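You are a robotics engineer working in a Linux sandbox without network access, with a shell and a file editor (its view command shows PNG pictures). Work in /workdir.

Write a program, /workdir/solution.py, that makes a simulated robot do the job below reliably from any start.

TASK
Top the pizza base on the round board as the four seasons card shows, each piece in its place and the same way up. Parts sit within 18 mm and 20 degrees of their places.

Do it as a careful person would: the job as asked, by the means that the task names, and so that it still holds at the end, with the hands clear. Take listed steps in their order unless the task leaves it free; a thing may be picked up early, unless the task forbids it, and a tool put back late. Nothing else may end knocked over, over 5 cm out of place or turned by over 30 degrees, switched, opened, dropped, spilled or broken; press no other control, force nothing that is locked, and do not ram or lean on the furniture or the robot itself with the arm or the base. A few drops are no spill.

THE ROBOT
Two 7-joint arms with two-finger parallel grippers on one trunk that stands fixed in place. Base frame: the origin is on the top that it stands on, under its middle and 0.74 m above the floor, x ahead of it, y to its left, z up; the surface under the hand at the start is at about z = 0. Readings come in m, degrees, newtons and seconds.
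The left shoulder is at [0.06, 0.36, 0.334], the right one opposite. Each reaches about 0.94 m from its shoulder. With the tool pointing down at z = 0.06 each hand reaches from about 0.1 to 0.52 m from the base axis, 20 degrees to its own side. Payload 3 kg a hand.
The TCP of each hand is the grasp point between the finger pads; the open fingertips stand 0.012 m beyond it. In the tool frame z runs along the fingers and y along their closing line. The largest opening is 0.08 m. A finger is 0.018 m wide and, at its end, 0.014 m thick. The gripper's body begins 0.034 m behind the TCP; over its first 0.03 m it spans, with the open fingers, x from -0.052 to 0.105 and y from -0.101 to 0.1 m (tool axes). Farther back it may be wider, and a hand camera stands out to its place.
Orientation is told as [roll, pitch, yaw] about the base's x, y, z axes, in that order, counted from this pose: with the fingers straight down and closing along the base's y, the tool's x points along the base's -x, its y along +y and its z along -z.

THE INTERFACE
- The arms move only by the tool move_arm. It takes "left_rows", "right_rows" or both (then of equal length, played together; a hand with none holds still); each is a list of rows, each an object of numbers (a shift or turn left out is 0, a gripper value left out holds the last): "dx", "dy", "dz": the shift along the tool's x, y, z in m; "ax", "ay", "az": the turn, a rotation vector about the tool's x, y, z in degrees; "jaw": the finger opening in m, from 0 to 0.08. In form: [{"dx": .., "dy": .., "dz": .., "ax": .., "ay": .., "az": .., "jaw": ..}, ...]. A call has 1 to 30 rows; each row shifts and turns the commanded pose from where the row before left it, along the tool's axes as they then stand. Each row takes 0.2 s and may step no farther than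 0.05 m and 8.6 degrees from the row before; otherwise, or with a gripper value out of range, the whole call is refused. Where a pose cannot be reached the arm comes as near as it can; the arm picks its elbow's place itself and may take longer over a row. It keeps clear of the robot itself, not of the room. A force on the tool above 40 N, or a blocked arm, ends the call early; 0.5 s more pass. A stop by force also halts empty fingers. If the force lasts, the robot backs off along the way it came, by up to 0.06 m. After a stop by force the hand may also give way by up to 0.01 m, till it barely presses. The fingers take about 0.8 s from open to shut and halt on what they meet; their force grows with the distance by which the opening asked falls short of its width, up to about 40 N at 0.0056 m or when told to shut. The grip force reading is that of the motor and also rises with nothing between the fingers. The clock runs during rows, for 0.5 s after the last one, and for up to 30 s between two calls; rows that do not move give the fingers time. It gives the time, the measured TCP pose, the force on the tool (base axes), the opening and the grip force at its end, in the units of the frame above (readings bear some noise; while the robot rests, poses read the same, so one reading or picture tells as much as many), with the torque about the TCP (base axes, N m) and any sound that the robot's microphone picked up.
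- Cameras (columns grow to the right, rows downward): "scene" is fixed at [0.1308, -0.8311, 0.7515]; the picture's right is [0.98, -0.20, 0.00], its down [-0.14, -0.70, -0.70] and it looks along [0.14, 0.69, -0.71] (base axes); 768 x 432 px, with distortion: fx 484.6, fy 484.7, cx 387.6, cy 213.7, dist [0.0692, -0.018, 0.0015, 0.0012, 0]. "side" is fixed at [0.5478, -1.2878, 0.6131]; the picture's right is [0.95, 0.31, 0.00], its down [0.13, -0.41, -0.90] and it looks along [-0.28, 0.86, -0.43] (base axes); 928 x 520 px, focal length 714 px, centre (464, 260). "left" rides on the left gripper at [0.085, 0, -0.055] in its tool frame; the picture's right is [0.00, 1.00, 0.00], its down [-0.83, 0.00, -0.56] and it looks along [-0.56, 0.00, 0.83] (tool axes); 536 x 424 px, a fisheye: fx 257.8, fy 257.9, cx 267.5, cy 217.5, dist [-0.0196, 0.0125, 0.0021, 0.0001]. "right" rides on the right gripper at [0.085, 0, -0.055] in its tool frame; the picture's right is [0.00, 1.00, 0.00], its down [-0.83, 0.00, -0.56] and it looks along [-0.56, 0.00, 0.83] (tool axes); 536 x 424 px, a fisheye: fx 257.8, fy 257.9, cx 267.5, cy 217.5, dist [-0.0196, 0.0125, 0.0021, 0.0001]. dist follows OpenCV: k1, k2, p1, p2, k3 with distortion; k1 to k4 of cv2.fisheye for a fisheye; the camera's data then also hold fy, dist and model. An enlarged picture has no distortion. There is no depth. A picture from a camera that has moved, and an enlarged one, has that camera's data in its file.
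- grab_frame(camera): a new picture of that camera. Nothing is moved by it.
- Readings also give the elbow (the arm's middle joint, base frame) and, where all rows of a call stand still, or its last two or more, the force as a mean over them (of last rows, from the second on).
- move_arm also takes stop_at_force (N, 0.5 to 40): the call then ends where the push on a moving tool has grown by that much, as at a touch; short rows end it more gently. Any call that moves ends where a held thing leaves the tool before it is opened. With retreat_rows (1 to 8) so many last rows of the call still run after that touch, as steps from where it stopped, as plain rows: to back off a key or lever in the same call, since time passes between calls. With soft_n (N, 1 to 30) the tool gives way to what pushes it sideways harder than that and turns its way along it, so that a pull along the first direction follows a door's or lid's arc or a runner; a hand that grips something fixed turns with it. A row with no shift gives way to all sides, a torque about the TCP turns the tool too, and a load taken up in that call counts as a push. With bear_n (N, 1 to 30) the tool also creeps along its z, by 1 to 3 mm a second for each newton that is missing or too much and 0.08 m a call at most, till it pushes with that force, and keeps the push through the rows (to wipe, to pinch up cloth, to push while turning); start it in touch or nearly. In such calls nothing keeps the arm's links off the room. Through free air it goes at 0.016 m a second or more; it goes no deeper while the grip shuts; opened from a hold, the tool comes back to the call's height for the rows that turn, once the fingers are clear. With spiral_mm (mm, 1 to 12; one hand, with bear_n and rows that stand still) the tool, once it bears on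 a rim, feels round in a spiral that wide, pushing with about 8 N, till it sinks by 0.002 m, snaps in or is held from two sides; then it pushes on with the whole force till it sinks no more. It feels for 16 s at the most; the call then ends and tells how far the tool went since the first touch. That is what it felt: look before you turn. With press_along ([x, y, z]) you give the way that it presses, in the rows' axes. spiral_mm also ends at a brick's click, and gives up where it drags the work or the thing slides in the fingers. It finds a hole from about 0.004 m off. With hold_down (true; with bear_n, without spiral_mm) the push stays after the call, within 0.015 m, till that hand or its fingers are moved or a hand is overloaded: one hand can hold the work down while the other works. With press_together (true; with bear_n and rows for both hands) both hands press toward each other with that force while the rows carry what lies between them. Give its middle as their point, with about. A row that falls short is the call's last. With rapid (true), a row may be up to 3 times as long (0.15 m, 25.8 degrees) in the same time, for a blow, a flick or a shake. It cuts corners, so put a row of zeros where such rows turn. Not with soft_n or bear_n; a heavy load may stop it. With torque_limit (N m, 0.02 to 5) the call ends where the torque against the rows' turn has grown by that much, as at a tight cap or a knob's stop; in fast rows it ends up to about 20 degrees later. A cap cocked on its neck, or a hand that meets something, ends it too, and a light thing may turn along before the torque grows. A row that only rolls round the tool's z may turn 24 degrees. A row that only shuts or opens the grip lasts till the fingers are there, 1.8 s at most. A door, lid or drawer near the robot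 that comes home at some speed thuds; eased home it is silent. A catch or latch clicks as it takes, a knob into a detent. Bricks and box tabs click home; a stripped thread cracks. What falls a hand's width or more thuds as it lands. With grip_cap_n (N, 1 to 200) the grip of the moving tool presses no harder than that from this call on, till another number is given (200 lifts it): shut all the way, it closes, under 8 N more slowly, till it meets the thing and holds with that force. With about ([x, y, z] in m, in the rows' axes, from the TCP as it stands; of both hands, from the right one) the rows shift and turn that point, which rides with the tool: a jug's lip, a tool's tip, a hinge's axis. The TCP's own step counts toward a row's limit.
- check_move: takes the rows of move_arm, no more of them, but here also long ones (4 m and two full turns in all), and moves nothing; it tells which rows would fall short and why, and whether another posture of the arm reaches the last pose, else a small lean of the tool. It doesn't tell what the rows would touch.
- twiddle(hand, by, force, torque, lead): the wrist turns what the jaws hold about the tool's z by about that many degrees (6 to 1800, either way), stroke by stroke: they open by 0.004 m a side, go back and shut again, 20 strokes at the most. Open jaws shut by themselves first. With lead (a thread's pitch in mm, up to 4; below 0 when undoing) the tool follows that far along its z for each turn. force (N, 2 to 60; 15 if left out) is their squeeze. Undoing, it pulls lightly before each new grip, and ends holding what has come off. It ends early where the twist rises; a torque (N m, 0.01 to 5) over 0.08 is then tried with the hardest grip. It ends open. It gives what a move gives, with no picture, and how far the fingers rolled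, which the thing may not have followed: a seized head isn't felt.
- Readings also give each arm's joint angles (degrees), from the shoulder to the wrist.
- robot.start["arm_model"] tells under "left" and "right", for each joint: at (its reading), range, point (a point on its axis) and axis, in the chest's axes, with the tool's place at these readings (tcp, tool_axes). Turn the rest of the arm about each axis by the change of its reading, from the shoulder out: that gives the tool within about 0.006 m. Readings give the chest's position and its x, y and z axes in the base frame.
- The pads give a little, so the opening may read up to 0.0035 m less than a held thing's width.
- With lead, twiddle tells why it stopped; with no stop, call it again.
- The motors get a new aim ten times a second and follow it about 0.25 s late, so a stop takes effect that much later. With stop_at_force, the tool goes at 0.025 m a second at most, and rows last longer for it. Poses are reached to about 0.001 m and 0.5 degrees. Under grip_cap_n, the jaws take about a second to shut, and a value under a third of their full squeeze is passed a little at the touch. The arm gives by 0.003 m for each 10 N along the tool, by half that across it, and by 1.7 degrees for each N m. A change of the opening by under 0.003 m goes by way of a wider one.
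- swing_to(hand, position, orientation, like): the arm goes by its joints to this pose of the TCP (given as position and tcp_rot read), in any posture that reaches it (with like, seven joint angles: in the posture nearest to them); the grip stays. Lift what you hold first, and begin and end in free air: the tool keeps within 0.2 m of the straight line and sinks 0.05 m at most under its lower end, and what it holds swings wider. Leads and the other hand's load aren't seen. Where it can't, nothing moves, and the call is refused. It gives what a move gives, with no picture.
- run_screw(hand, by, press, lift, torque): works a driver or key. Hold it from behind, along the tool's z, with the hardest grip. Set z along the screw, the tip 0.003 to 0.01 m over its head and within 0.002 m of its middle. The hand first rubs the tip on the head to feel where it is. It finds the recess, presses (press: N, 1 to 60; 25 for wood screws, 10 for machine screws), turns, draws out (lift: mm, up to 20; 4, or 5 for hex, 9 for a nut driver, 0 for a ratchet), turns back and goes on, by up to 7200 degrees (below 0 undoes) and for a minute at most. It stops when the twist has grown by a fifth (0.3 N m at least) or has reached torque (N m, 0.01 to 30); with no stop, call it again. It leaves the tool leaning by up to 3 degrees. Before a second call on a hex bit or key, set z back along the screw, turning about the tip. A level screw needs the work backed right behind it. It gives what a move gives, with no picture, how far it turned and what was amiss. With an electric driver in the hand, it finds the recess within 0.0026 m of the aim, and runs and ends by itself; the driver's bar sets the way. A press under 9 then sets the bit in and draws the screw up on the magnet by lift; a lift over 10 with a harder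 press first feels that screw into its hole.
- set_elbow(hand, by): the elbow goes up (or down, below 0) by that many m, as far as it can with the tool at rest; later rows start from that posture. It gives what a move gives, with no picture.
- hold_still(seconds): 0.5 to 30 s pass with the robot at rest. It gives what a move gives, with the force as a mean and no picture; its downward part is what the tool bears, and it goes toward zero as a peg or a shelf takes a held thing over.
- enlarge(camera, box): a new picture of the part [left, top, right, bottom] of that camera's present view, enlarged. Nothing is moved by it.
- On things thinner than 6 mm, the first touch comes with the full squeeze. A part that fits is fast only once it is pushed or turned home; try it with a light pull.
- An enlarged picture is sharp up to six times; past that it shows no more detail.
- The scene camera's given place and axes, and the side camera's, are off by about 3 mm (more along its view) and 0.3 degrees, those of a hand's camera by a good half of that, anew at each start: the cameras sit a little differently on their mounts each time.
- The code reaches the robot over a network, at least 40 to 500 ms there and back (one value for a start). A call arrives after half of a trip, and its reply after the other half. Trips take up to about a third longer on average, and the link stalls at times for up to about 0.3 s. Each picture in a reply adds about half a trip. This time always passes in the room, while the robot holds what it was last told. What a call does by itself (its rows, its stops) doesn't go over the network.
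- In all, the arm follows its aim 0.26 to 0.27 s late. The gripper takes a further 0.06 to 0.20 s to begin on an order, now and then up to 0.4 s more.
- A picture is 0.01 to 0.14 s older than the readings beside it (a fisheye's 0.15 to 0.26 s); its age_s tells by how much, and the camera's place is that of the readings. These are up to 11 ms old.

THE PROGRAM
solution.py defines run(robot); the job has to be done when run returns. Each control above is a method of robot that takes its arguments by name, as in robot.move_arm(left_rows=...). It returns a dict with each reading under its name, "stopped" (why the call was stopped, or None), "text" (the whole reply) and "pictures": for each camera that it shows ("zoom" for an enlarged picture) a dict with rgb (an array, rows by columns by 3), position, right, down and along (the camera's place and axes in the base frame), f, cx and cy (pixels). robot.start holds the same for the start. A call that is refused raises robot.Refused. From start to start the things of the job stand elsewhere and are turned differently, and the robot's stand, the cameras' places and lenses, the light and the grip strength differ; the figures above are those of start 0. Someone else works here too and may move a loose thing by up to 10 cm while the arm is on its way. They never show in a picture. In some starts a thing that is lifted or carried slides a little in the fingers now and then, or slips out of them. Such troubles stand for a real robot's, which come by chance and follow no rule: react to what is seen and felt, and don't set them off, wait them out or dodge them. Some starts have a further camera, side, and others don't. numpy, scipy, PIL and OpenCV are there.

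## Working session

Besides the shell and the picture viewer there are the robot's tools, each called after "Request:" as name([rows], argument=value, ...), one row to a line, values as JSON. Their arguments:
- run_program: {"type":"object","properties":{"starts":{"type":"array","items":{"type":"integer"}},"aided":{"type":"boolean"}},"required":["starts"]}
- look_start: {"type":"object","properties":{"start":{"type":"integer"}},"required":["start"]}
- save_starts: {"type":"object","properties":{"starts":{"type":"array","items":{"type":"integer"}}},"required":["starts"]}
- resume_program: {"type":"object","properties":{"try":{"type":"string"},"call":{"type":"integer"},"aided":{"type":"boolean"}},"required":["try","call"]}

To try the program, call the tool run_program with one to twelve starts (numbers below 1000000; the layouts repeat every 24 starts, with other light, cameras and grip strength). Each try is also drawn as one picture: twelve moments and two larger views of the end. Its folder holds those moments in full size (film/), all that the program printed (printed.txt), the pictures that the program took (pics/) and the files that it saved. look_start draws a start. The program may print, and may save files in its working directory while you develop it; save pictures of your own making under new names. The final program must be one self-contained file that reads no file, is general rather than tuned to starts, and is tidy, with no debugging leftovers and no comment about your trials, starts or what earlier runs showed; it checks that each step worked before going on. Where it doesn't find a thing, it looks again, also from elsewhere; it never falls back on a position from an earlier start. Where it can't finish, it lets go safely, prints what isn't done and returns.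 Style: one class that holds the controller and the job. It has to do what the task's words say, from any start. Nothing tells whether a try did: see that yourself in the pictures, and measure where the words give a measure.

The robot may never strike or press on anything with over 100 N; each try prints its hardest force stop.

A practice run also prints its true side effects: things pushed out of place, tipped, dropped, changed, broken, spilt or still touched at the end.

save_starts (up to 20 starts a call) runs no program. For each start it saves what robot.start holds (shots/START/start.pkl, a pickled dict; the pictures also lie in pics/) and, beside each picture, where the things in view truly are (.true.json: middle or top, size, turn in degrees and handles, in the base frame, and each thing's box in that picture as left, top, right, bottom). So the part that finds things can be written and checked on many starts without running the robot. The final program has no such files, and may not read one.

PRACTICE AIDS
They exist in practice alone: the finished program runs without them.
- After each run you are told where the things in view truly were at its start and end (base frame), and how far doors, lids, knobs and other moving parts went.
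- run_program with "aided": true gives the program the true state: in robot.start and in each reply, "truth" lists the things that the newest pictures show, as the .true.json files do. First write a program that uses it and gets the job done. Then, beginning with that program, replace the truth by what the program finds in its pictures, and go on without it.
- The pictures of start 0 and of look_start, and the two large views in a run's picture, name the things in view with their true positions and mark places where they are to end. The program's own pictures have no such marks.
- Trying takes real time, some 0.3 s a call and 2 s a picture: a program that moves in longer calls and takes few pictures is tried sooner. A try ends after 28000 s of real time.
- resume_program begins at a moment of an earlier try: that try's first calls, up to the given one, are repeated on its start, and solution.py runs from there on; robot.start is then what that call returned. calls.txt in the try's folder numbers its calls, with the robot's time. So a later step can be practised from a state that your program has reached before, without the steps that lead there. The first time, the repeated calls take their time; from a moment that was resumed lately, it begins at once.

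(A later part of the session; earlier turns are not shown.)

```bash
cd /workdir && ls src tmp runs && wc -l src/*.py && cat src/a_head.py src/b_geom.py
```

```text
runs:
002_start1
004_start0
005_start0
006_start19
006_start21
006_start5
006_start7
007_start0
008_start0
009_start0
010_start0
011_start0
012_start0
013_start0
014_start26
014_start27
014_start28
014_start33
014_start38
014_start41
014_start58
014_start71
015_start28
015_start41
016_start0
017_start1
018_start102
018_start107

src:
a_head.py
b_geom.py
c_pizza.py
d_card.py
e_pieces.py
f_motion.py
g_plan.py
h_job.py

tmp:
a.png
b.png
base.py
cam.py
data.py
det0.py
dev_log.py
dev_truth.py
log.sh
m_left0.png
m_left1.png
m_right0.png
m_right1.png
m_scene0.png
m_scene1.png
mont.py
old
probe_flip.py
probe_scatter.py
runs.sh
show.py
t1.py
t2.py
t3.py
t4.py
t5.py
   73 src/a_head.py
   73 src/b_geom.py
   71 src/c_pizza.py
   85 src/d_card.py
   55 src/e_pieces.py
  117 src/f_motion.py
  110 src/g_plan.py
  382 src/h_job.py
  966 total
"""Top a pizza base as the card behind it shows.

Lengths are in metres and angles in degrees, in the robot's base frame. A hand's pose is
(x, y, z, yaw, lean), where a positive lean tips the hand's top away from its camera.
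"""
from contextlib import suppress
from types import SimpleNamespace as Record

import cv2
import numpy as np
from scipy.optimize import least_squares
from scipy.spatial.transform import Rotation


class PizzaTopper:
    """Reads the card, finds the pizza and the toppings, and lays them one by one."""

    # The toppings in the card's order. Sizes: half length, half width and height; the outline is
    # that of an ellipsoid with its middle at `waist` and the half height `bulge`. Grip: how far above
    # its foot the fingertips may end, and how far the fingers may shut, since the cheese is soft.
    KINDS = {
        "mozzarella": Record(long=0.0185, short=0.0185, height=0.013, waist=0.0095, bulge=0.007,
                             hold=0.002, shut=0.0315),
        "sausage": Record(long=0.015, short=0.015, height=0.012, waist=0.0095, bulge=0.006, hold=0.004, shut=0.0),
        "olive": Record(long=0.0125, short=0.0095, height=0.018, waist=0.009, bulge=0.009, hold=0.0055, shut=0.0),
        "mushroom": Record(long=0.016, short=0.016, height=0.016, waist=0.009, bulge=0.011, hold=0.0055, shut=0.0),
        "tomato": Record(long=0.015, short=0.015, height=0.017, waist=0.005, bulge=0.011, hold=0.003, shut=0.0),
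    }
    SQUEEZE = 7     # newtons

    # The pizza on its board, and the trays.
    SAUCE_RADIUS, RIM_FOOT, RIM_RADIUS, BOARD_RADIUS = 0.114, 0.112, 0.140, 0.150
    STRIP_HALF_WIDTH = 0.004
    TRAY_HALF_SIZE = (0.134, 0.068)
    TRAY_Z, BOARD_Z, SAUCE_Z, STRIP_Z, RIM_Z = 0.008, 0.012, 0.020, 0.0255, 0.0315

    # The hand: fingertips beyond the TCP, a finger's section, and points as ahead, left and up from the TCP.
    TIP, FINGER_WIDTH, FINGER_THICKNESS = 0.012, 0.018, 0.014
    CAMERA = np.array([-0.085, 0.0, 0.055])
    BODY = np.array([(x, y, z) for x, z in ((-0.024, 0.034), (0.024, 0.034), (0.035, 0.1))
                     for y in (-0.102, -0.05, 0.05, 0.102)]
                    + [(x, y, 0.042) for x in (-0.105, -0.07, 0.052) for y in (-0.02, 0.02)] + [(0.06, 0, 0.26)])
    # The arm: the wrist's axis lies this far behind the TCP and this far to the shoulder's side.
    WRIST_BACK, WRIST_ASIDE = 0.207, 0.088
    FOLDED, STRETCHED = 0.222, 0.69       # the comfortable range from shoulder to wrist
    SHOULDERS = {"left": np.array([0.06, 0.36, 0.334]), "right": np.array([0.06, -0.36, 0.334])}
    SIDES, OTHER = {"left": 1, "right": -1}, {"left": "right", "right": "left"}
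    # The robot's own uprights, the two arm bases and the stand between them: x, y, radius.
    UPRIGHTS = np.array([(0.06, 0.36, 0.075), (0.06, -0.36, 0.075), (0.03, 0.0, 0.06)])

    CARRY_Z, CLOSE_LOOK_Z, WIDE_LOOK_Z, PARK_Z = 0.072, 0.11, 0.20, 0.27
    # The task allows 18 mm and 20 degrees; a piece that uses more than a share of that is laid again.
    ALLOWED_SHIFT, ALLOWED_TURN, GOOD_SHARE = 0.018, 20, 0.55
    TRIES_PER_PLACE = 10

    class Setback(Exception):
        """A step did not work; the job can go on after a new look."""

    def __init__(self, robot):
        self.robot = robot
        self.state = robot.start
        self.aim = {hand: self.measured_pose(hand) for hand in self.SHOULDERS}
        self.pizza = None       # its middle, and the direction of the strip that points to the card
        self.card = None        # a point on its face, and the face's normal
        self.trays = {}         # by the hand on whose side each lies
        self.places = []
        self.pieces = []
        self.grips = []         # where and how the fingers have been already
        self.dough = {}         # its tones, as each hand's camera shows them
        self.hand = "left"      # the one at work
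        self.held = None        # the plan of the piece in the fingers
        self.inspected = False

    # ------------------------------------------------------------------ geometry

    @staticmethod
    def turn(angle):
        c, s = np.cos(np.radians(angle)), np.sin(np.radians(angle))
        return np.array([[c, -s], [s, c]])

    @staticmethod
    def wrap(angle, period=180):
        return (angle + period / 2) % period - period / 2

    @staticmethod
    def at_height(xy, z):
        xy = np.asarray(xy, float)
        return np.concatenate([xy, np.broadcast_to(z, xy.shape[:-1])[..., None]], -1)

    @staticmethod
    def tool_axes(yaw, pitch=0.0, roll=0.0):
        turned = Rotation.from_euler("xyz", [roll, pitch, yaw], degrees=True)
        return turned.as_matrix() @ np.diag([-1.0, 1.0, -1.0])

    @staticmethod
    def camera_axes(picture):
        return np.array([picture["right"], picture["down"], picture["along"]], float)

    def project(self, picture, points):
        """The pixels of these points, and whether each is in clear view."""
        x, y, z = np.moveaxis((points - picture["position"]) @ self.camera_axes(picture).T, -1, 0)
        seen = z > 0.01
        z = np.maximum(z, 0.01)
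        a, b = x / z, y / z
        k = picture.get("dist")
        if picture.get("model") == "fisheye":
            r = np.hypot(a, b) + 1e-9
            t = np.arctan(r)
            between = picture.get("between_fingers", 0.0)
            seen &= (t < 1.05) & (b < np.where(np.abs(a) < between, 0.5, 0.22 if between else 0.1))
            scale = t * np.polyval([k[3], k[2], k[1], k[0], 1], t * t) / r
            a, b = a * scale, b * scale
        elif k is not None:
            r2 = a * a + b * b
            seen &= r2 < 1.5
            scale = np.polyval([k[4], k[1], k[0], 1], r2)
            a, b = (a * scale + 2 * k[2] * a * b + k[3] * (r2 + 2 * a * a),
                    b * scale + 2 * k[3] * a * b + k[2] * (r2 + 2 * b * b))
        u, v = picture["f"] * a + picture["cx"], picture.get("fy", picture["f"]) * b + picture["cy"]
        rows, columns = picture["rgb"].shape[:2]
        seen &= (u >= 1) & (u < columns - 2) & (v >= 1) & (v < rows - 2)
        return u.astype(np.float32), v.astype(np.float32), seen

    def sample(self, picture, points):
        """The colours at a two-dimensional array of points, and whether each is in view."""
        u, v, seen = self.project(picture, points)
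        colours = cv2.remap(picture["rgb"].astype(np.float32), u, v, cv2.INTER_LINEAR,
                            borderMode=cv2.BORDER_REPLICATE)
        return colours, seen

    @staticmethod
    def grid(x_range, y_range, step):
        return np.stack(np.meshgrid(np.arange(*x_range, step), np.arange(*y_range, step), indexing="ij"), -1)

    @staticmethod
    def tones(colours):
        """Redness, yellowness and lightness, as logarithms, so that shade changes only the last."""
        r, g, b = np.moveaxis(np.log(colours + 8.0), -1, 0)
        return np.stack([r - g, g - b, (r + g) / 2], -1)

    @staticmethod
    def nearest_point(origins, directions):
        """Where these rays come closest to each other."""
        across = [np.eye(3) - np.outer(d, d) / (d @ d) for d in directions]
        return np.linalg.solve(sum(across), sum(m @ o for m, o in zip(across, origins)))
```

```bash
cd /workdir && cat src/c_pizza.py src/d_card.py src/e_pieces.py
```

```text
    # ------------------------------------------------------------------ seeing the pizza and the trays

    def spot_pizza(self, picture):
        """Search a whole picture for a red disc with a pale rim and a cross of dough."""
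        step = 0.004
        ground = self.grid((0.0, 0.72), (-0.8, 0.8), step)
        colours, seen = self.sample(picture, self.at_height(ground, self.SAUCE_Z))
        red = ((self.tones(colours)[..., 0] > 0.45) & seen).astype(np.float32)
        radius = np.linalg.norm(self.grid((-0.14, 0.142), (-0.14, 0.142), step), axis=-1)
        disc, ring = radius < 0.108, (radius > 0.122) & (radius < 0.14)
        fit = cv2.filter2D(red, -1, (disc / disc.sum() - ring / ring.sum()).astype(np.float32),
                           borderType=cv2.BORDER_CONSTANT)
        for _ in range(3):
            best = np.unravel_index(fit.argmax(), fit.shape)
            if fit[best] < 0.3:
                break
            for angle in sorted(range(-40, 50, 10), key=abs):
                pizza = self.fit_cross(picture, Record(xy=ground[best], angle=angle))
                if pizza and pizza.support >= 32 and np.linalg.norm(pizza.xy - ground[best]) < 0.02:
                    return pizza
            fit[np.linalg.norm(ground - ground[best], axis=-1) < 0.1] = 0
        return None

    def fit_cross(self, picture, guess):
        """Refine the pizza's pose on its dough strips; None if they are not near the guess."""
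        xy, angle = np.array(guess.xy, float), float(guess.angle)
        along = np.tile(np.r_[-0.102:-0.011:0.005, 0.012:0.103:0.005], 2)
        across = np.arange(-0.020, 0.0201, 0.0005)
        flank = 14
        second = np.arange(len(along)) >= len(along) // 2
        for tolerance in (0.006, 0.003, 0.002):
            ahead, left = self.turn(angle).T
            way = np.where(second[:, None], left, ahead)
            side = np.where(second[:, None], -ahead, left)
            points = xy + (along[:, None] * way)[:, None] + across[:, None] * side[:, None]
            colours, seen = self.sample(picture, self.at_height(points, self.STRIP_Z - 0.002))
            redness = cv2.blur(self.tones(colours)[..., 0], (7, 1))
            before, middle, after = redness[:, :-2 * flank], redness[:, flank:-flank], redness[:, 2 * flank:]
            ridge = np.minimum(before, after) - middle
            ridge[(middle > 0.55) | ~seen[:, :-2 * flank] | ~seen[:, 2 * flank:]] = 0
            found = ridge.max(1) > 0.15
            weight = np.maximum(ridge - 0.6 * ridge.max(1, keepdims=True), 0) + 1e-9
            offset = weight @ across[flank:-flank] / weight.sum(1)
            if min(found[second].sum(), found[~second].sum()) < 6:
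                return None
            model = np.c_[side, along][found]
            fit = least_squares(lambda p: model @ p - offset[found], np.zeros(3), jac=lambda p: model,
                                loss="cauchy", f_scale=tolerance / 2)
            xy, angle = xy + fit.x[:2], angle + np.degrees(fit.x[2])
            found[found] = np.abs(fit.fun) < tolerance
        if min(found[second].sum(), found[~second].sum()) < 6:
            return None
        dough = self.tones(colours)[np.arange(len(along)), flank + ridge.argmax(1)]
        return Record(xy=xy, angle=angle, support=int(found.sum()), dough=np.median(dough[found], axis=0))

    def spot_tray(self, picture):
        """Search a picture for a rectangle of a tray's size that is lighter than what is round it."""
        step = 0.002
        ground = picture["position"][:2] + self.grid((-0.1, 0.36), (-0.2, 0.2), step)
        colours, seen = self.sample(picture, self.at_height(ground, self.TRAY_Z))
        lightness = self.tones(colours)[..., 2]
        inflow = -sum(np.gradient(np.clip(np.gradient(lightness, axis=k), -0.12, 0.12) * seen, axis=k) for k in (0, 1))
        around = self.grid((-0.152, 0.153), (-0.152, 0.153), step)
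        tray = Record(support=0.0)
        for angle in range(-44, 45, 2):
            inside = np.float32((np.abs(around @ self.turn(angle)) < self.TRAY_HALF_SIZE).all(-1))
            fit = cv2.filter2D(np.float32(inflow), -1, inside, borderType=cv2.BORDER_CONSTANT)
            if fit.max() > tray.support:
                tray = Record(xy=ground[np.unravel_index(fit.argmax(), fit.shape)], angle=angle, support=fit.max())
        return tray if tray.support > 20 else None

    # ------------------------------------------------------------------ seeing the card

    def spot_drawing(self, picture):
        """Find the card's pizza drawing. Gives a function from the drawing's coordinates
        (right and up, in radii of its sauce) to the directions in which they are seen."""
        step = 1 / 300
        plane = self.grid((-1.1, 0.4), (-1.2, 1.2), step)[..., ::-1]
        axes = self.camera_axes(picture)
        colours, seen = self.sample(picture, picture["position"] + self.at_height(plane, 1.0) @ axes)
        red = ((self.tones(colours)[..., 0] > 0.55) & seen).astype(np.uint8)
        count, discs, stats, _ = cv2.connectedComponentsWithStats(
            cv2.morphologyEx(red, cv2.MORPH_CLOSE, np.ones((17, 17), np.uint8)))
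        for label in 1 + np.argsort(-stats[1:, cv2.CC_STAT_AREA])[:3]:
            outlines = cv2.findContours(red * (discs == label), cv2.RETR_EXTERNAL, cv2.CHAIN_APPROX_NONE)[0]
            quarters = [o[:, 0] for o in sorted(outlines, key=cv2.contourArea)[-4:] if cv2.contourArea(o) > 1200]
            if len(quarters) < 4:
                continue
            quarters = [plane[q[:, 1], q[:, 0]] for q in quarters]
            middles = np.array([q.mean(0) for q in quarters])
            sight = self.at_height(middles.mean(0), 1.0) @ axes
            if sight[2] < 0:
                landing = picture["position"] + sight * (self.SAUCE_Z - picture["position"][2]) / sight[2]
                if np.linalg.norm(landing[:2] - self.pizza.xy) < self.SAUCE_RADIUS:
                    continue
            # The hand camera shows the card upside down.
            signs = np.sign(middles - middles.mean(0)) * (-1, 1)
            if len({tuple(s) for s in signs}) < 4:
                continue
            first = cv2.getPerspectiveTransform(np.float32(middles), np.float32(signs * 0.44))
            outline = self.at_height(np.concatenate(quarters), 1.0)

            def misfit(p):
                mapped = outline @ np.append(p, 1).reshape(3, 3).T
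                mapped = mapped[:, :2] / mapped[:, 2:]
                return np.minimum(1 - np.linalg.norm(mapped, axis=1), np.abs(mapped).min(1) - 0.035)

            fit = least_squares(misfit, first.ravel()[:8], loss="soft_l1", f_scale=0.01)
            if np.mean(np.abs(fit.fun) < 0.025) > 0.85:
                back = np.linalg.inv(np.append(fit.x, 1).reshape(3, 3))
                return lambda points: self.at_height(points, 1.0) @ back.T @ axes
        return None

    def read_drawing(self, picture, sight):
        """The toppings drawn on the card: kind, place (up and left, in radii) and direction."""
        step = 0.01
        sheet = self.grid((-1.0, 1.001), (-1.0, 1.001), step)
        directions = sight(sheet)
        directions /= np.linalg.norm(directions, axis=-1, keepdims=True)
        colours, seen = self.sample(picture, picture["position"] + directions)
        inside = (np.linalg.norm(sheet, axis=-1) < 0.96) & (np.abs(sheet).min(-1) > 0.07)
        if not seen[inside].all():
            return []
        tones = self.tones(colours)
        sauce = np.median(tones[inside], axis=0)
        drawn = (np.linalg.norm((tones - sauce)[..., :2], axis=-1) > 0.33 * sauce[0]) & inside
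        drawn = cv2.morphologyEx(drawn.astype(np.uint8), cv2.MORPH_OPEN, np.ones((7, 7), np.uint8))
        count, labels = cv2.connectedComponents(drawn)
        marks = []
        for label in range(1, count):
            points, shade = sheet[labels == label], tones[labels == label]
            size = np.sqrt(len(points) / np.pi) * step
            if size < 0.06:
                continue
            middle = points.mean(0)
            radius = np.linalg.norm(points - middle, axis=1) / size
            redness, yellowness, lightness = np.median(shade[radius < 0.7], axis=0) - (0, sauce[1], sauce[2])
            ringed = shade[radius < 0.25, 2].mean() - shade[(radius > 0.4) & (radius < 0.6), 2].mean()
            if yellowness > 0.35 and redness > 0.45 * sauce[0]:
                kind = "tomato"
            elif ringed > 0.3:
                kind = "mushroom"
            elif lightness < -0.1:
                kind = "olive"
            else:
                kind = "sausage" if redness > 0.25 * sauce[0] else "mozzarella"
            right, up = np.linalg.eigh(np.cov(points.T))[1][:, 1]
            marks.append(Record(kind=kind, spot=np.array([middle[1], -middle[0]]),
                                angle=np.degrees(np.arctan2(-right, up))))
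        return marks

    @staticmethod
    def same_reading(first, second):
        return 0 < len(first) == len(second) and all(
            any(a.kind == b.kind and np.linalg.norm(a.spot - b.spot) < 0.04 for b in second) for a in first)

    # ------------------------------------------------------------------ seeing the pieces

    def find_rounds(self, picture):
        """Points behind which the picture shows a closed outline of about a topping's size."""
        x, y, reach = picture["position"] + (0, 0, 0.02)
        ground = self.at_height(self.grid((x - reach, x + reach), (y - reach, y + reach), 0.001), 0.022)
        colours, seen = self.sample(picture, ground)
        tones = cv2.GaussianBlur(self.tones(colours), (0, 0), 1.0)
        slopes = np.stack([cv2.Sobel(tones, -1, *order, scale=1 / 8) for order in ((0, 1), (1, 0))], -1)
        radii, angles = range(10, 21, 2), range(0, 180, 15)
        rings = np.zeros((len(radii), *seen.shape), np.float32)
        for angle in angles:
            axes = np.float32(self.turn(angle))
            across, along = np.moveaxis(np.linalg.norm(slopes @ axes, axis=2), -1, 0)
            edge = cv2.dilate((across - 0.5 * along) * seen, np.ones((3, 3), np.uint8))
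            edge = np.log(np.clip(edge, 0.015, 0.4) / 0.015)
            for ring, radius in zip(rings, radii):
                shift = np.rint(radius * axes[:, 0]).astype(int)
                ring += np.roll(edge, shift, (0, 1)) + np.roll(edge, -shift, (0, 1))
        score = cv2.GaussianBlur(rings.max(0) / (2 * len(angles)), (0, 0), 1.0)
        return ground[(score == cv2.dilate(score, np.ones((17, 17), np.uint8))) & (score > 0.8) & seen]

    def fit_outline(self, picture, point, kind):
        """Slide a topping's outline over the picture near a point, to where it lies on the best edges."""
        shape, camera = self.KINDS[kind], picture["position"]
        slope = (point - camera)[:2] / (camera[2] - point[2])
        floor = self.floor_under(point[:2])
        piece = Record(kind=kind, xy=camera[:2] + slope * (camera[2] - floor - shape.waist), angle=0.0, floor=floor)
        normals = np.array([self.turn(angle)[:, 0] for angle in range(0, 360, 12)])
        for reach, turns in ((0.0075, np.arange(0, 180, 30)), (0.0025, np.arange(-24, 25, 4))):
            middles = piece.xy + self.grid((-reach, reach * 1.1), (-reach, reach * 1.1), reach / 5).reshape(-1, 2)
            piece.sharpness = -1.0
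            for angle in piece.angle + turns if shape.long > shape.short else [0.0]:
                axes = self.turn(angle) * (shape.long, shape.short)
                outline = normals @ (axes @ axes.T + shape.bulge ** 2 * np.outer(slope, slope))
                outline /= np.sqrt((outline * normals).sum(1, keepdims=True))
                (inner, _), (outer, seen) = (
                    self.sample(picture, self.at_height(middles[:, None] + outline + offset * normals, floor + shape.waist))
                    for offset in (-0.0013, 0.0013))
                contrast = np.linalg.norm(self.tones(inner) - self.tones(outer), axis=-1)
                sharpness = np.log(np.maximum(contrast, 0.03) / 0.03).mean(1)
                best = sharpness.argmax()
                if sharpness[best] > piece.sharpness:
                    piece.xy, piece.angle, piece.sharpness = middles[best], self.wrap(angle), sharpness[best]
                    piece.whole = seen[best].all()
                    piece.contrast = contrast[best]
        return piece

    def in_plain_view(self, picture, piece):
        """Whether the picture would show a piece there whole, and not from too far aside."""
        camera = picture["position"]
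        around = self.at_height(piece.xy + self.grid((-0.018, 0.02), (-0.018, 0.02), 0.018), piece.floor + 0.008)
        return bool(np.linalg.norm(piece.xy - camera[:2]) < 0.8 * (camera[2] - piece.floor)
                    and self.project(picture, around)[2].all())
```

```bash
cd /workdir && cat src/f_motion.py src/g_plan.py
```

```text
    # ------------------------------------------------------------------ moving

    def measured_pose(self, hand):
        roll, pitch, yaw = self.state[hand + "_tcp_rot"]
        return np.array(self.state[hand + "_position"], float), self.tool_axes(yaw, pitch, roll)

    def pose(self, hand):
        """The commanded pose, with the yaw counted within half a turn of the arm's bearing."""
        position, axes = self.aim[hand]
        ahead, bearing = -axes[:, 0], self.bearing(hand, position)
        yaw = bearing + self.wrap(np.degrees(np.arctan2(ahead[1], ahead[0])) - bearing, 360)
        return np.array([*position, yaw, -np.degrees(np.arcsin(ahead[2]))])

    def bearing(self, hand, point):
        dx, dy = point[:2] - self.SHOULDERS[hand][:2]
        return np.degrees(np.arctan2(dy, dx))

    def gap(self, hand):
        return self.state[hand + "_finger_gap"]

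    def carries(self, hand):
        return self.held is not None and self.held.hand == hand

    def feels_piece(self, hand):
        return self.gap(hand) > 0.006 and self.state[hand + "_grip_force"] > 0.9

    def rows(self, hand, poses, step, turn_step):
        """Rows that lead straight through these poses, and where each row ends."""
        position, axes = self.aim[hand]
        rows, ends = [], []
        for pose in poses:
            shift = pose[:3] - position
            turn = Rotation.from_matrix(axes.T @ self.tool_axes(*pose[3:])).as_rotvec(degrees=True)
            count = int(np.ceil(max(np.linalg.norm(shift) / step, np.linalg.norm(turn) / turn_step) - 1e-3))
            for _ in range(count):
                rows.append(dict(zip(("dx", "dy", "dz", "ax", "ay", "az"),
                                     (np.r_[axes.T @ shift, turn] / count).tolist())))
                position = position + shift / count
                axes = axes @ Rotation.from_rotvec(turn / count, degrees=True).as_matrix()
                ends.append((position, axes))
        return (rows, ends) if rows else ([{"dz": 0.0}], [self.aim[hand]])

    def move(self, hand, poses, step=0.04, jaw=None, rest=0, **options):
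        """Go through these poses and rest for some rows. False if the hand was stopped or fell short."""
        rows, ends = self.rows(hand, poses, step, 8)
        rows, ends = rows + [{"dz": 0.0}] * rest, ends + ends[-1:] * rest
        if jaw is not None:
            rows[0]["jaw"] = float(np.clip(jaw, 0, 0.08))
        for first in range(0, len(rows), 30):
            self.state = self.robot.move_arm(**{hand + "_rows": rows[first:first + 30]}, **options)
            self.aim[hand] = ends[first:first + 30][-1]
            if self.state["stopped"] or np.linalg.norm(self.measured_pose(hand)[0] - self.aim[hand][0]) > 0.012:
                self.aim[hand] = self.measured_pose(hand)
                return False
        return True

    @staticmethod
    def lifted(pose, rise):
        return pose + (0, 0, rise, 0, 0)

    def stretch(self, hand, pose):
        """The distance from shoulder to wrist that this pose asks for."""
        up = -self.tool_axes(*pose[3:])[:, 2]
        span = pose[:3] + self.WRIST_BACK * up - self.SHOULDERS[hand]
        return np.hypot(span @ up, np.linalg.norm(np.cross(span, up)) - self.WRIST_ASIDE)

    def eased(self, hand, pose):
        """The pose with as much more lean as the arm needs so near its own base."""
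        pose = np.array(pose, float)
        while (self.stretch(hand, pose) < self.FOLDED and pose[4] < 38
               and abs(pose[3] - self.bearing(hand, pose)) < 65):
            pose[4] += 2
        return pose

    def route(self, hand, start, goal):
        """Poses that rise, cross over and sink to the goal. Where the straight way would brush
        the card or the robot's uprights, the hand turns over the middle of the table."""
        level = max(min(start[2], goal[2]), self.CARRY_Z)
        corners = [self.lifted(pose, max(level - pose[2], 0)) for pose in (start, goal)]
        room = [self.body_room(pose) for pose in np.linspace(*corners, 12)]
        if min(room) < min(0.02, room[0], room[-1]) - 0.002:
            corners[1:1] = [np.r_[np.clip(pose[0], 0.28, 0.42), pose[1:]] for pose in corners]
        poses = [corners[0]]
        for a, b in zip(corners, corners[1:]):
            count = int(max(np.linalg.norm((b - a)[:3]) / 0.12, abs(b - a)[3] / 90)) + 1
            poses += list(np.linspace(a, b, count + 1)[1:])
        if not self.carries(hand):
            poses = [self.eased(hand, pose) for pose in poses[:-1]] + poses[-1:]
        return poses + [goal]

    def go(self, hand, way, **options):
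        """Follow the poses that `way` gives, and make sure that a carried piece came along."""
        for _ in range(3):
            arrived = self.move(hand, way(), step=0.025 if self.carries(hand) else 0.04, **options)
            if self.carries(hand) and not self.feels_piece(hand):
                raise self.Setback(f"the {self.held.piece.kind} slipped from the fingers")
            if arrived:
                return
            # Cheese that gives way under the pads can be reported as lost while it is still held.
            if "left the tool" not in (self.state["stopped"] or ""):
                break
        raise self.Setback(f"the {hand} hand did not get there: {self.state['stopped'] or 'out of reach'}")

    def travel(self, hand, goal, **options):
        self.go(hand, lambda: self.route(hand, self.pose(hand), goal), **options)

    def park(self, hand):
        goal = np.array([0.33, self.SHOULDERS[hand][1], self.PARK_Z, 0, 0])
        if self.pizza:
            goal[1] = self.pizza.xy[1] + 0.39 * self.SIDES[hand]
        if np.linalg.norm(self.aim[hand][0] - goal[:3]) > 0.02:
            self.travel(hand, self.eased(hand, goal), jaw=0.06)

    def work_with(self, hand):
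        self.park(self.OTHER[hand])
        self.hand = hand

    # ------------------------------------------------------------------ planning a grip

    def on_hand(self, pose, points):
        """Points given as ahead, left and up from the TCP, in the base frame."""
        return pose[:3] + points * (-1, 1, -1) @ self.tool_axes(*pose[3:]).T

    def body_room(self, pose):
        """How far the gripper's body stays from the card's plane and the robot's uprights."""
        body = self.on_hand(pose, self.BODY)
        room = (np.linalg.norm(body[:, None, :2] - self.UPRIGHTS[:, :2], axis=-1) - self.UPRIGHTS[:, 2]).min()
        return min(room, ((body - self.card.point) @ self.card.normal).min()) if self.card else room

    def relief(self, points):
        """The height of the table, the trays, the board or the bare pizza under these points."""
        ground = np.zeros(points.shape[:-1])
        for tray in self.trays.values():
            ground[(np.abs((points - tray.xy) @ self.turn(tray.angle)) < self.TRAY_HALF_SIZE).all(-1)] = self.TRAY_Z
        local = (points - self.pizza.xy) @ self.turn(self.pizza.angle)
        radius = np.linalg.norm(local, axis=-1)
        height = np.where(np.abs(local).min(-1) < self.STRIP_HALF_WIDTH, self.STRIP_Z, self.SAUCE_Z)
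        height = np.maximum(height, np.minimum(self.SAUCE_Z + 1.1 * (radius - self.RIM_FOOT), self.RIM_Z))
        return np.select([radius < self.RIM_RADIUS, radius < self.BOARD_RADIUS], [height, self.BOARD_Z], ground)

    def floor_under(self, xy):
        """The height on which most of a piece at this spot rests."""
        return float(np.median(self.relief(xy + self.grid((-0.008, 0.009), (-0.008, 0.009), 0.008))))

    def distance_to(self, piece, points):
        """How far these points lie outside a piece's outline."""
        shape = self.KINDS[piece.kind]
        local = np.abs((points - piece.xy) @ self.turn(piece.angle))
        local[..., 0] = np.maximum(local[..., 0] - (shape.long - shape.short), 0)
        return np.linalg.norm(local, axis=-1) - shape.short

    def grip_pose(self, xy, tips_z, yaw, lean):
        """The pose that has the fingertips' lowest edge at a height, with the pads round a spot."""
        sine, cosine = np.sin(np.radians(lean)), np.cos(np.radians(lean))
        half = self.FINGER_WIDTH / 2
        ahead = self.TIP * sine - 0.7 * half * min(2 * sine, 1)
        return np.array([*(xy + self.turn(yaw) @ (ahead, 0)), tips_z + self.TIP * cosine + half * sine, yaw, lean])

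    def finger_prints(self, pose, width, opening, margin=0.0):
        """Points of the fingertips' undersides as they open from a width."""
        ahead = np.linspace(-1, 1, 5) * self.FINGER_WIDTH / 2
        side = np.linspace(width / 2, opening / 2 + self.FINGER_THICKNESS + margin, 6)
        points = np.stack(np.meshgrid(ahead, np.r_[side, -side], -self.TIP), -1).reshape(-1, 3)
        prints = self.on_hand(pose, points)
        prints[:, :2] += np.sign(points[:, :1]) * margin * self.turn(pose[3])[:, 0]
        return prints

    def rate_grip(self, hand, xy, floor, yaw, lean, width, opening, others):
        """The cost of having the fingers round a spot in this way, and how high above the floor
        the fingertips have to stay there."""
        pose = self.grip_pose(xy, floor, yaw, lean)
        away = abs(yaw - self.bearing(hand, xy))
        stretch = self.stretch(hand, np.r_[pose[:2], self.CARRY_Z, yaw, lean])
        if away > 105 or not self.FOLDED - 0.035 < stretch < self.STRETCHED or (room := self.body_room(pose)) < 0.004:
            return np.inf, 0.0
        prints = [self.finger_prints(pose, width, opening, margin) for margin in (0.0, 0.0015, 0.003)]
        rises = [max((self.relief(p[:, :2]) - p[:, 2]).max(), 0) for p in prints]
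        free = min((self.distance_to(other, prints[0][:, :2]).min() for other in others), default=1.0)
        # Other people's things stand beyond the trays.
        spread = np.abs(self.on_hand(pose, self.BODY)[:, 1] - self.pizza.xy[1]).max()
        repeats = sum(grip.hand == hand and abs(grip.yaw - yaw) < 25 and np.linalg.norm(grip.xy - xy) < 0.012
                      for grip in self.grips)
        cost = (max(0.005 - free, 0) * 700 + max(-free, 0) * 3000 + np.mean(rises) * 400
                + max(0.025 - room, 0) * 200 + max(spread - 0.40, 0) * 60 + max(self.FOLDED - stretch, 0) * 100
                + (max(away - 70, 0) / 30) ** 2 + abs(yaw) / 150 + 1.5 * repeats)
        return cost, rises[1]

    def plan_transfer(self, hand, piece, goal, goal_angle):
        """Choose the hand's lean, its yaw for taking and for laying a piece, and the grip's height."""
        shape = self.KINDS[piece.kind]
        goal_floor = self.floor_under(goal)

        def best(xy, floor, yaws, lean, width, slacks):
            near = [p for p in self.pieces if p is not piece and np.linalg.norm(p.xy - xy) < 0.075]
            options = []
            for slack, extra in slacks:
                for yaw in yaws:
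                    cost, rise = self.rate_grip(hand, xy, floor, yaw, lean, width, width + slack, near)
                    options.append((cost + extra, rise, yaw, width + slack))
            return min(options)

        if shape.long == shape.short:
            every = np.arange(-180, 180, 4.0)
            grips = [(0.0, 2 * shape.short, every, every)]
        else:
            halves = np.array([-360, -180, 0, 180])
            grips = [(penalty, 2 * radius, piece.angle + across + halves, goal_angle + across + halves)
                     for penalty, radius, across in ((0.0, shape.short, 0), (2.0, shape.long, 90))]
        plan = Record(cost=np.inf, hand=hand)
        for lean in range(0, 40, 6):
            for penalty, width, take_yaws, lay_yaws in grips:
                if penalty + lean / 12 >= plan.cost:
                    continue
                take_cost, take_rise, take_yaw, opening = best(
                    piece.xy, piece.floor, take_yaws, lean, width, [(0.014, 0), (0.007, 2)])
                if take_cost >= plan.cost:
                    continue
                lay_cost, lay_rise, lay_yaw, _ = best(goal, goal_floor, lay_yaws, lean, width, [(0.004, 0)])
                cost = penalty + lean / 12 + take_cost + lay_cost
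                if cost < plan.cost:
                    hold = max(take_rise + 0.0005, min(lay_rise + 0.0005, shape.hold - lean * 0.0001), 0.0015)
                    plan = Record(cost=cost, hand=hand, piece=piece, lean=lean, width=width, opening=opening,
                                  hold=hold, origin=piece.xy, take_yaw=take_yaw, take_z=piece.floor + hold,
                                  lay_yaw=lay_yaw, lay_z=goal_floor + max(hold, lay_rise) + 0.0005)
        return plan
```

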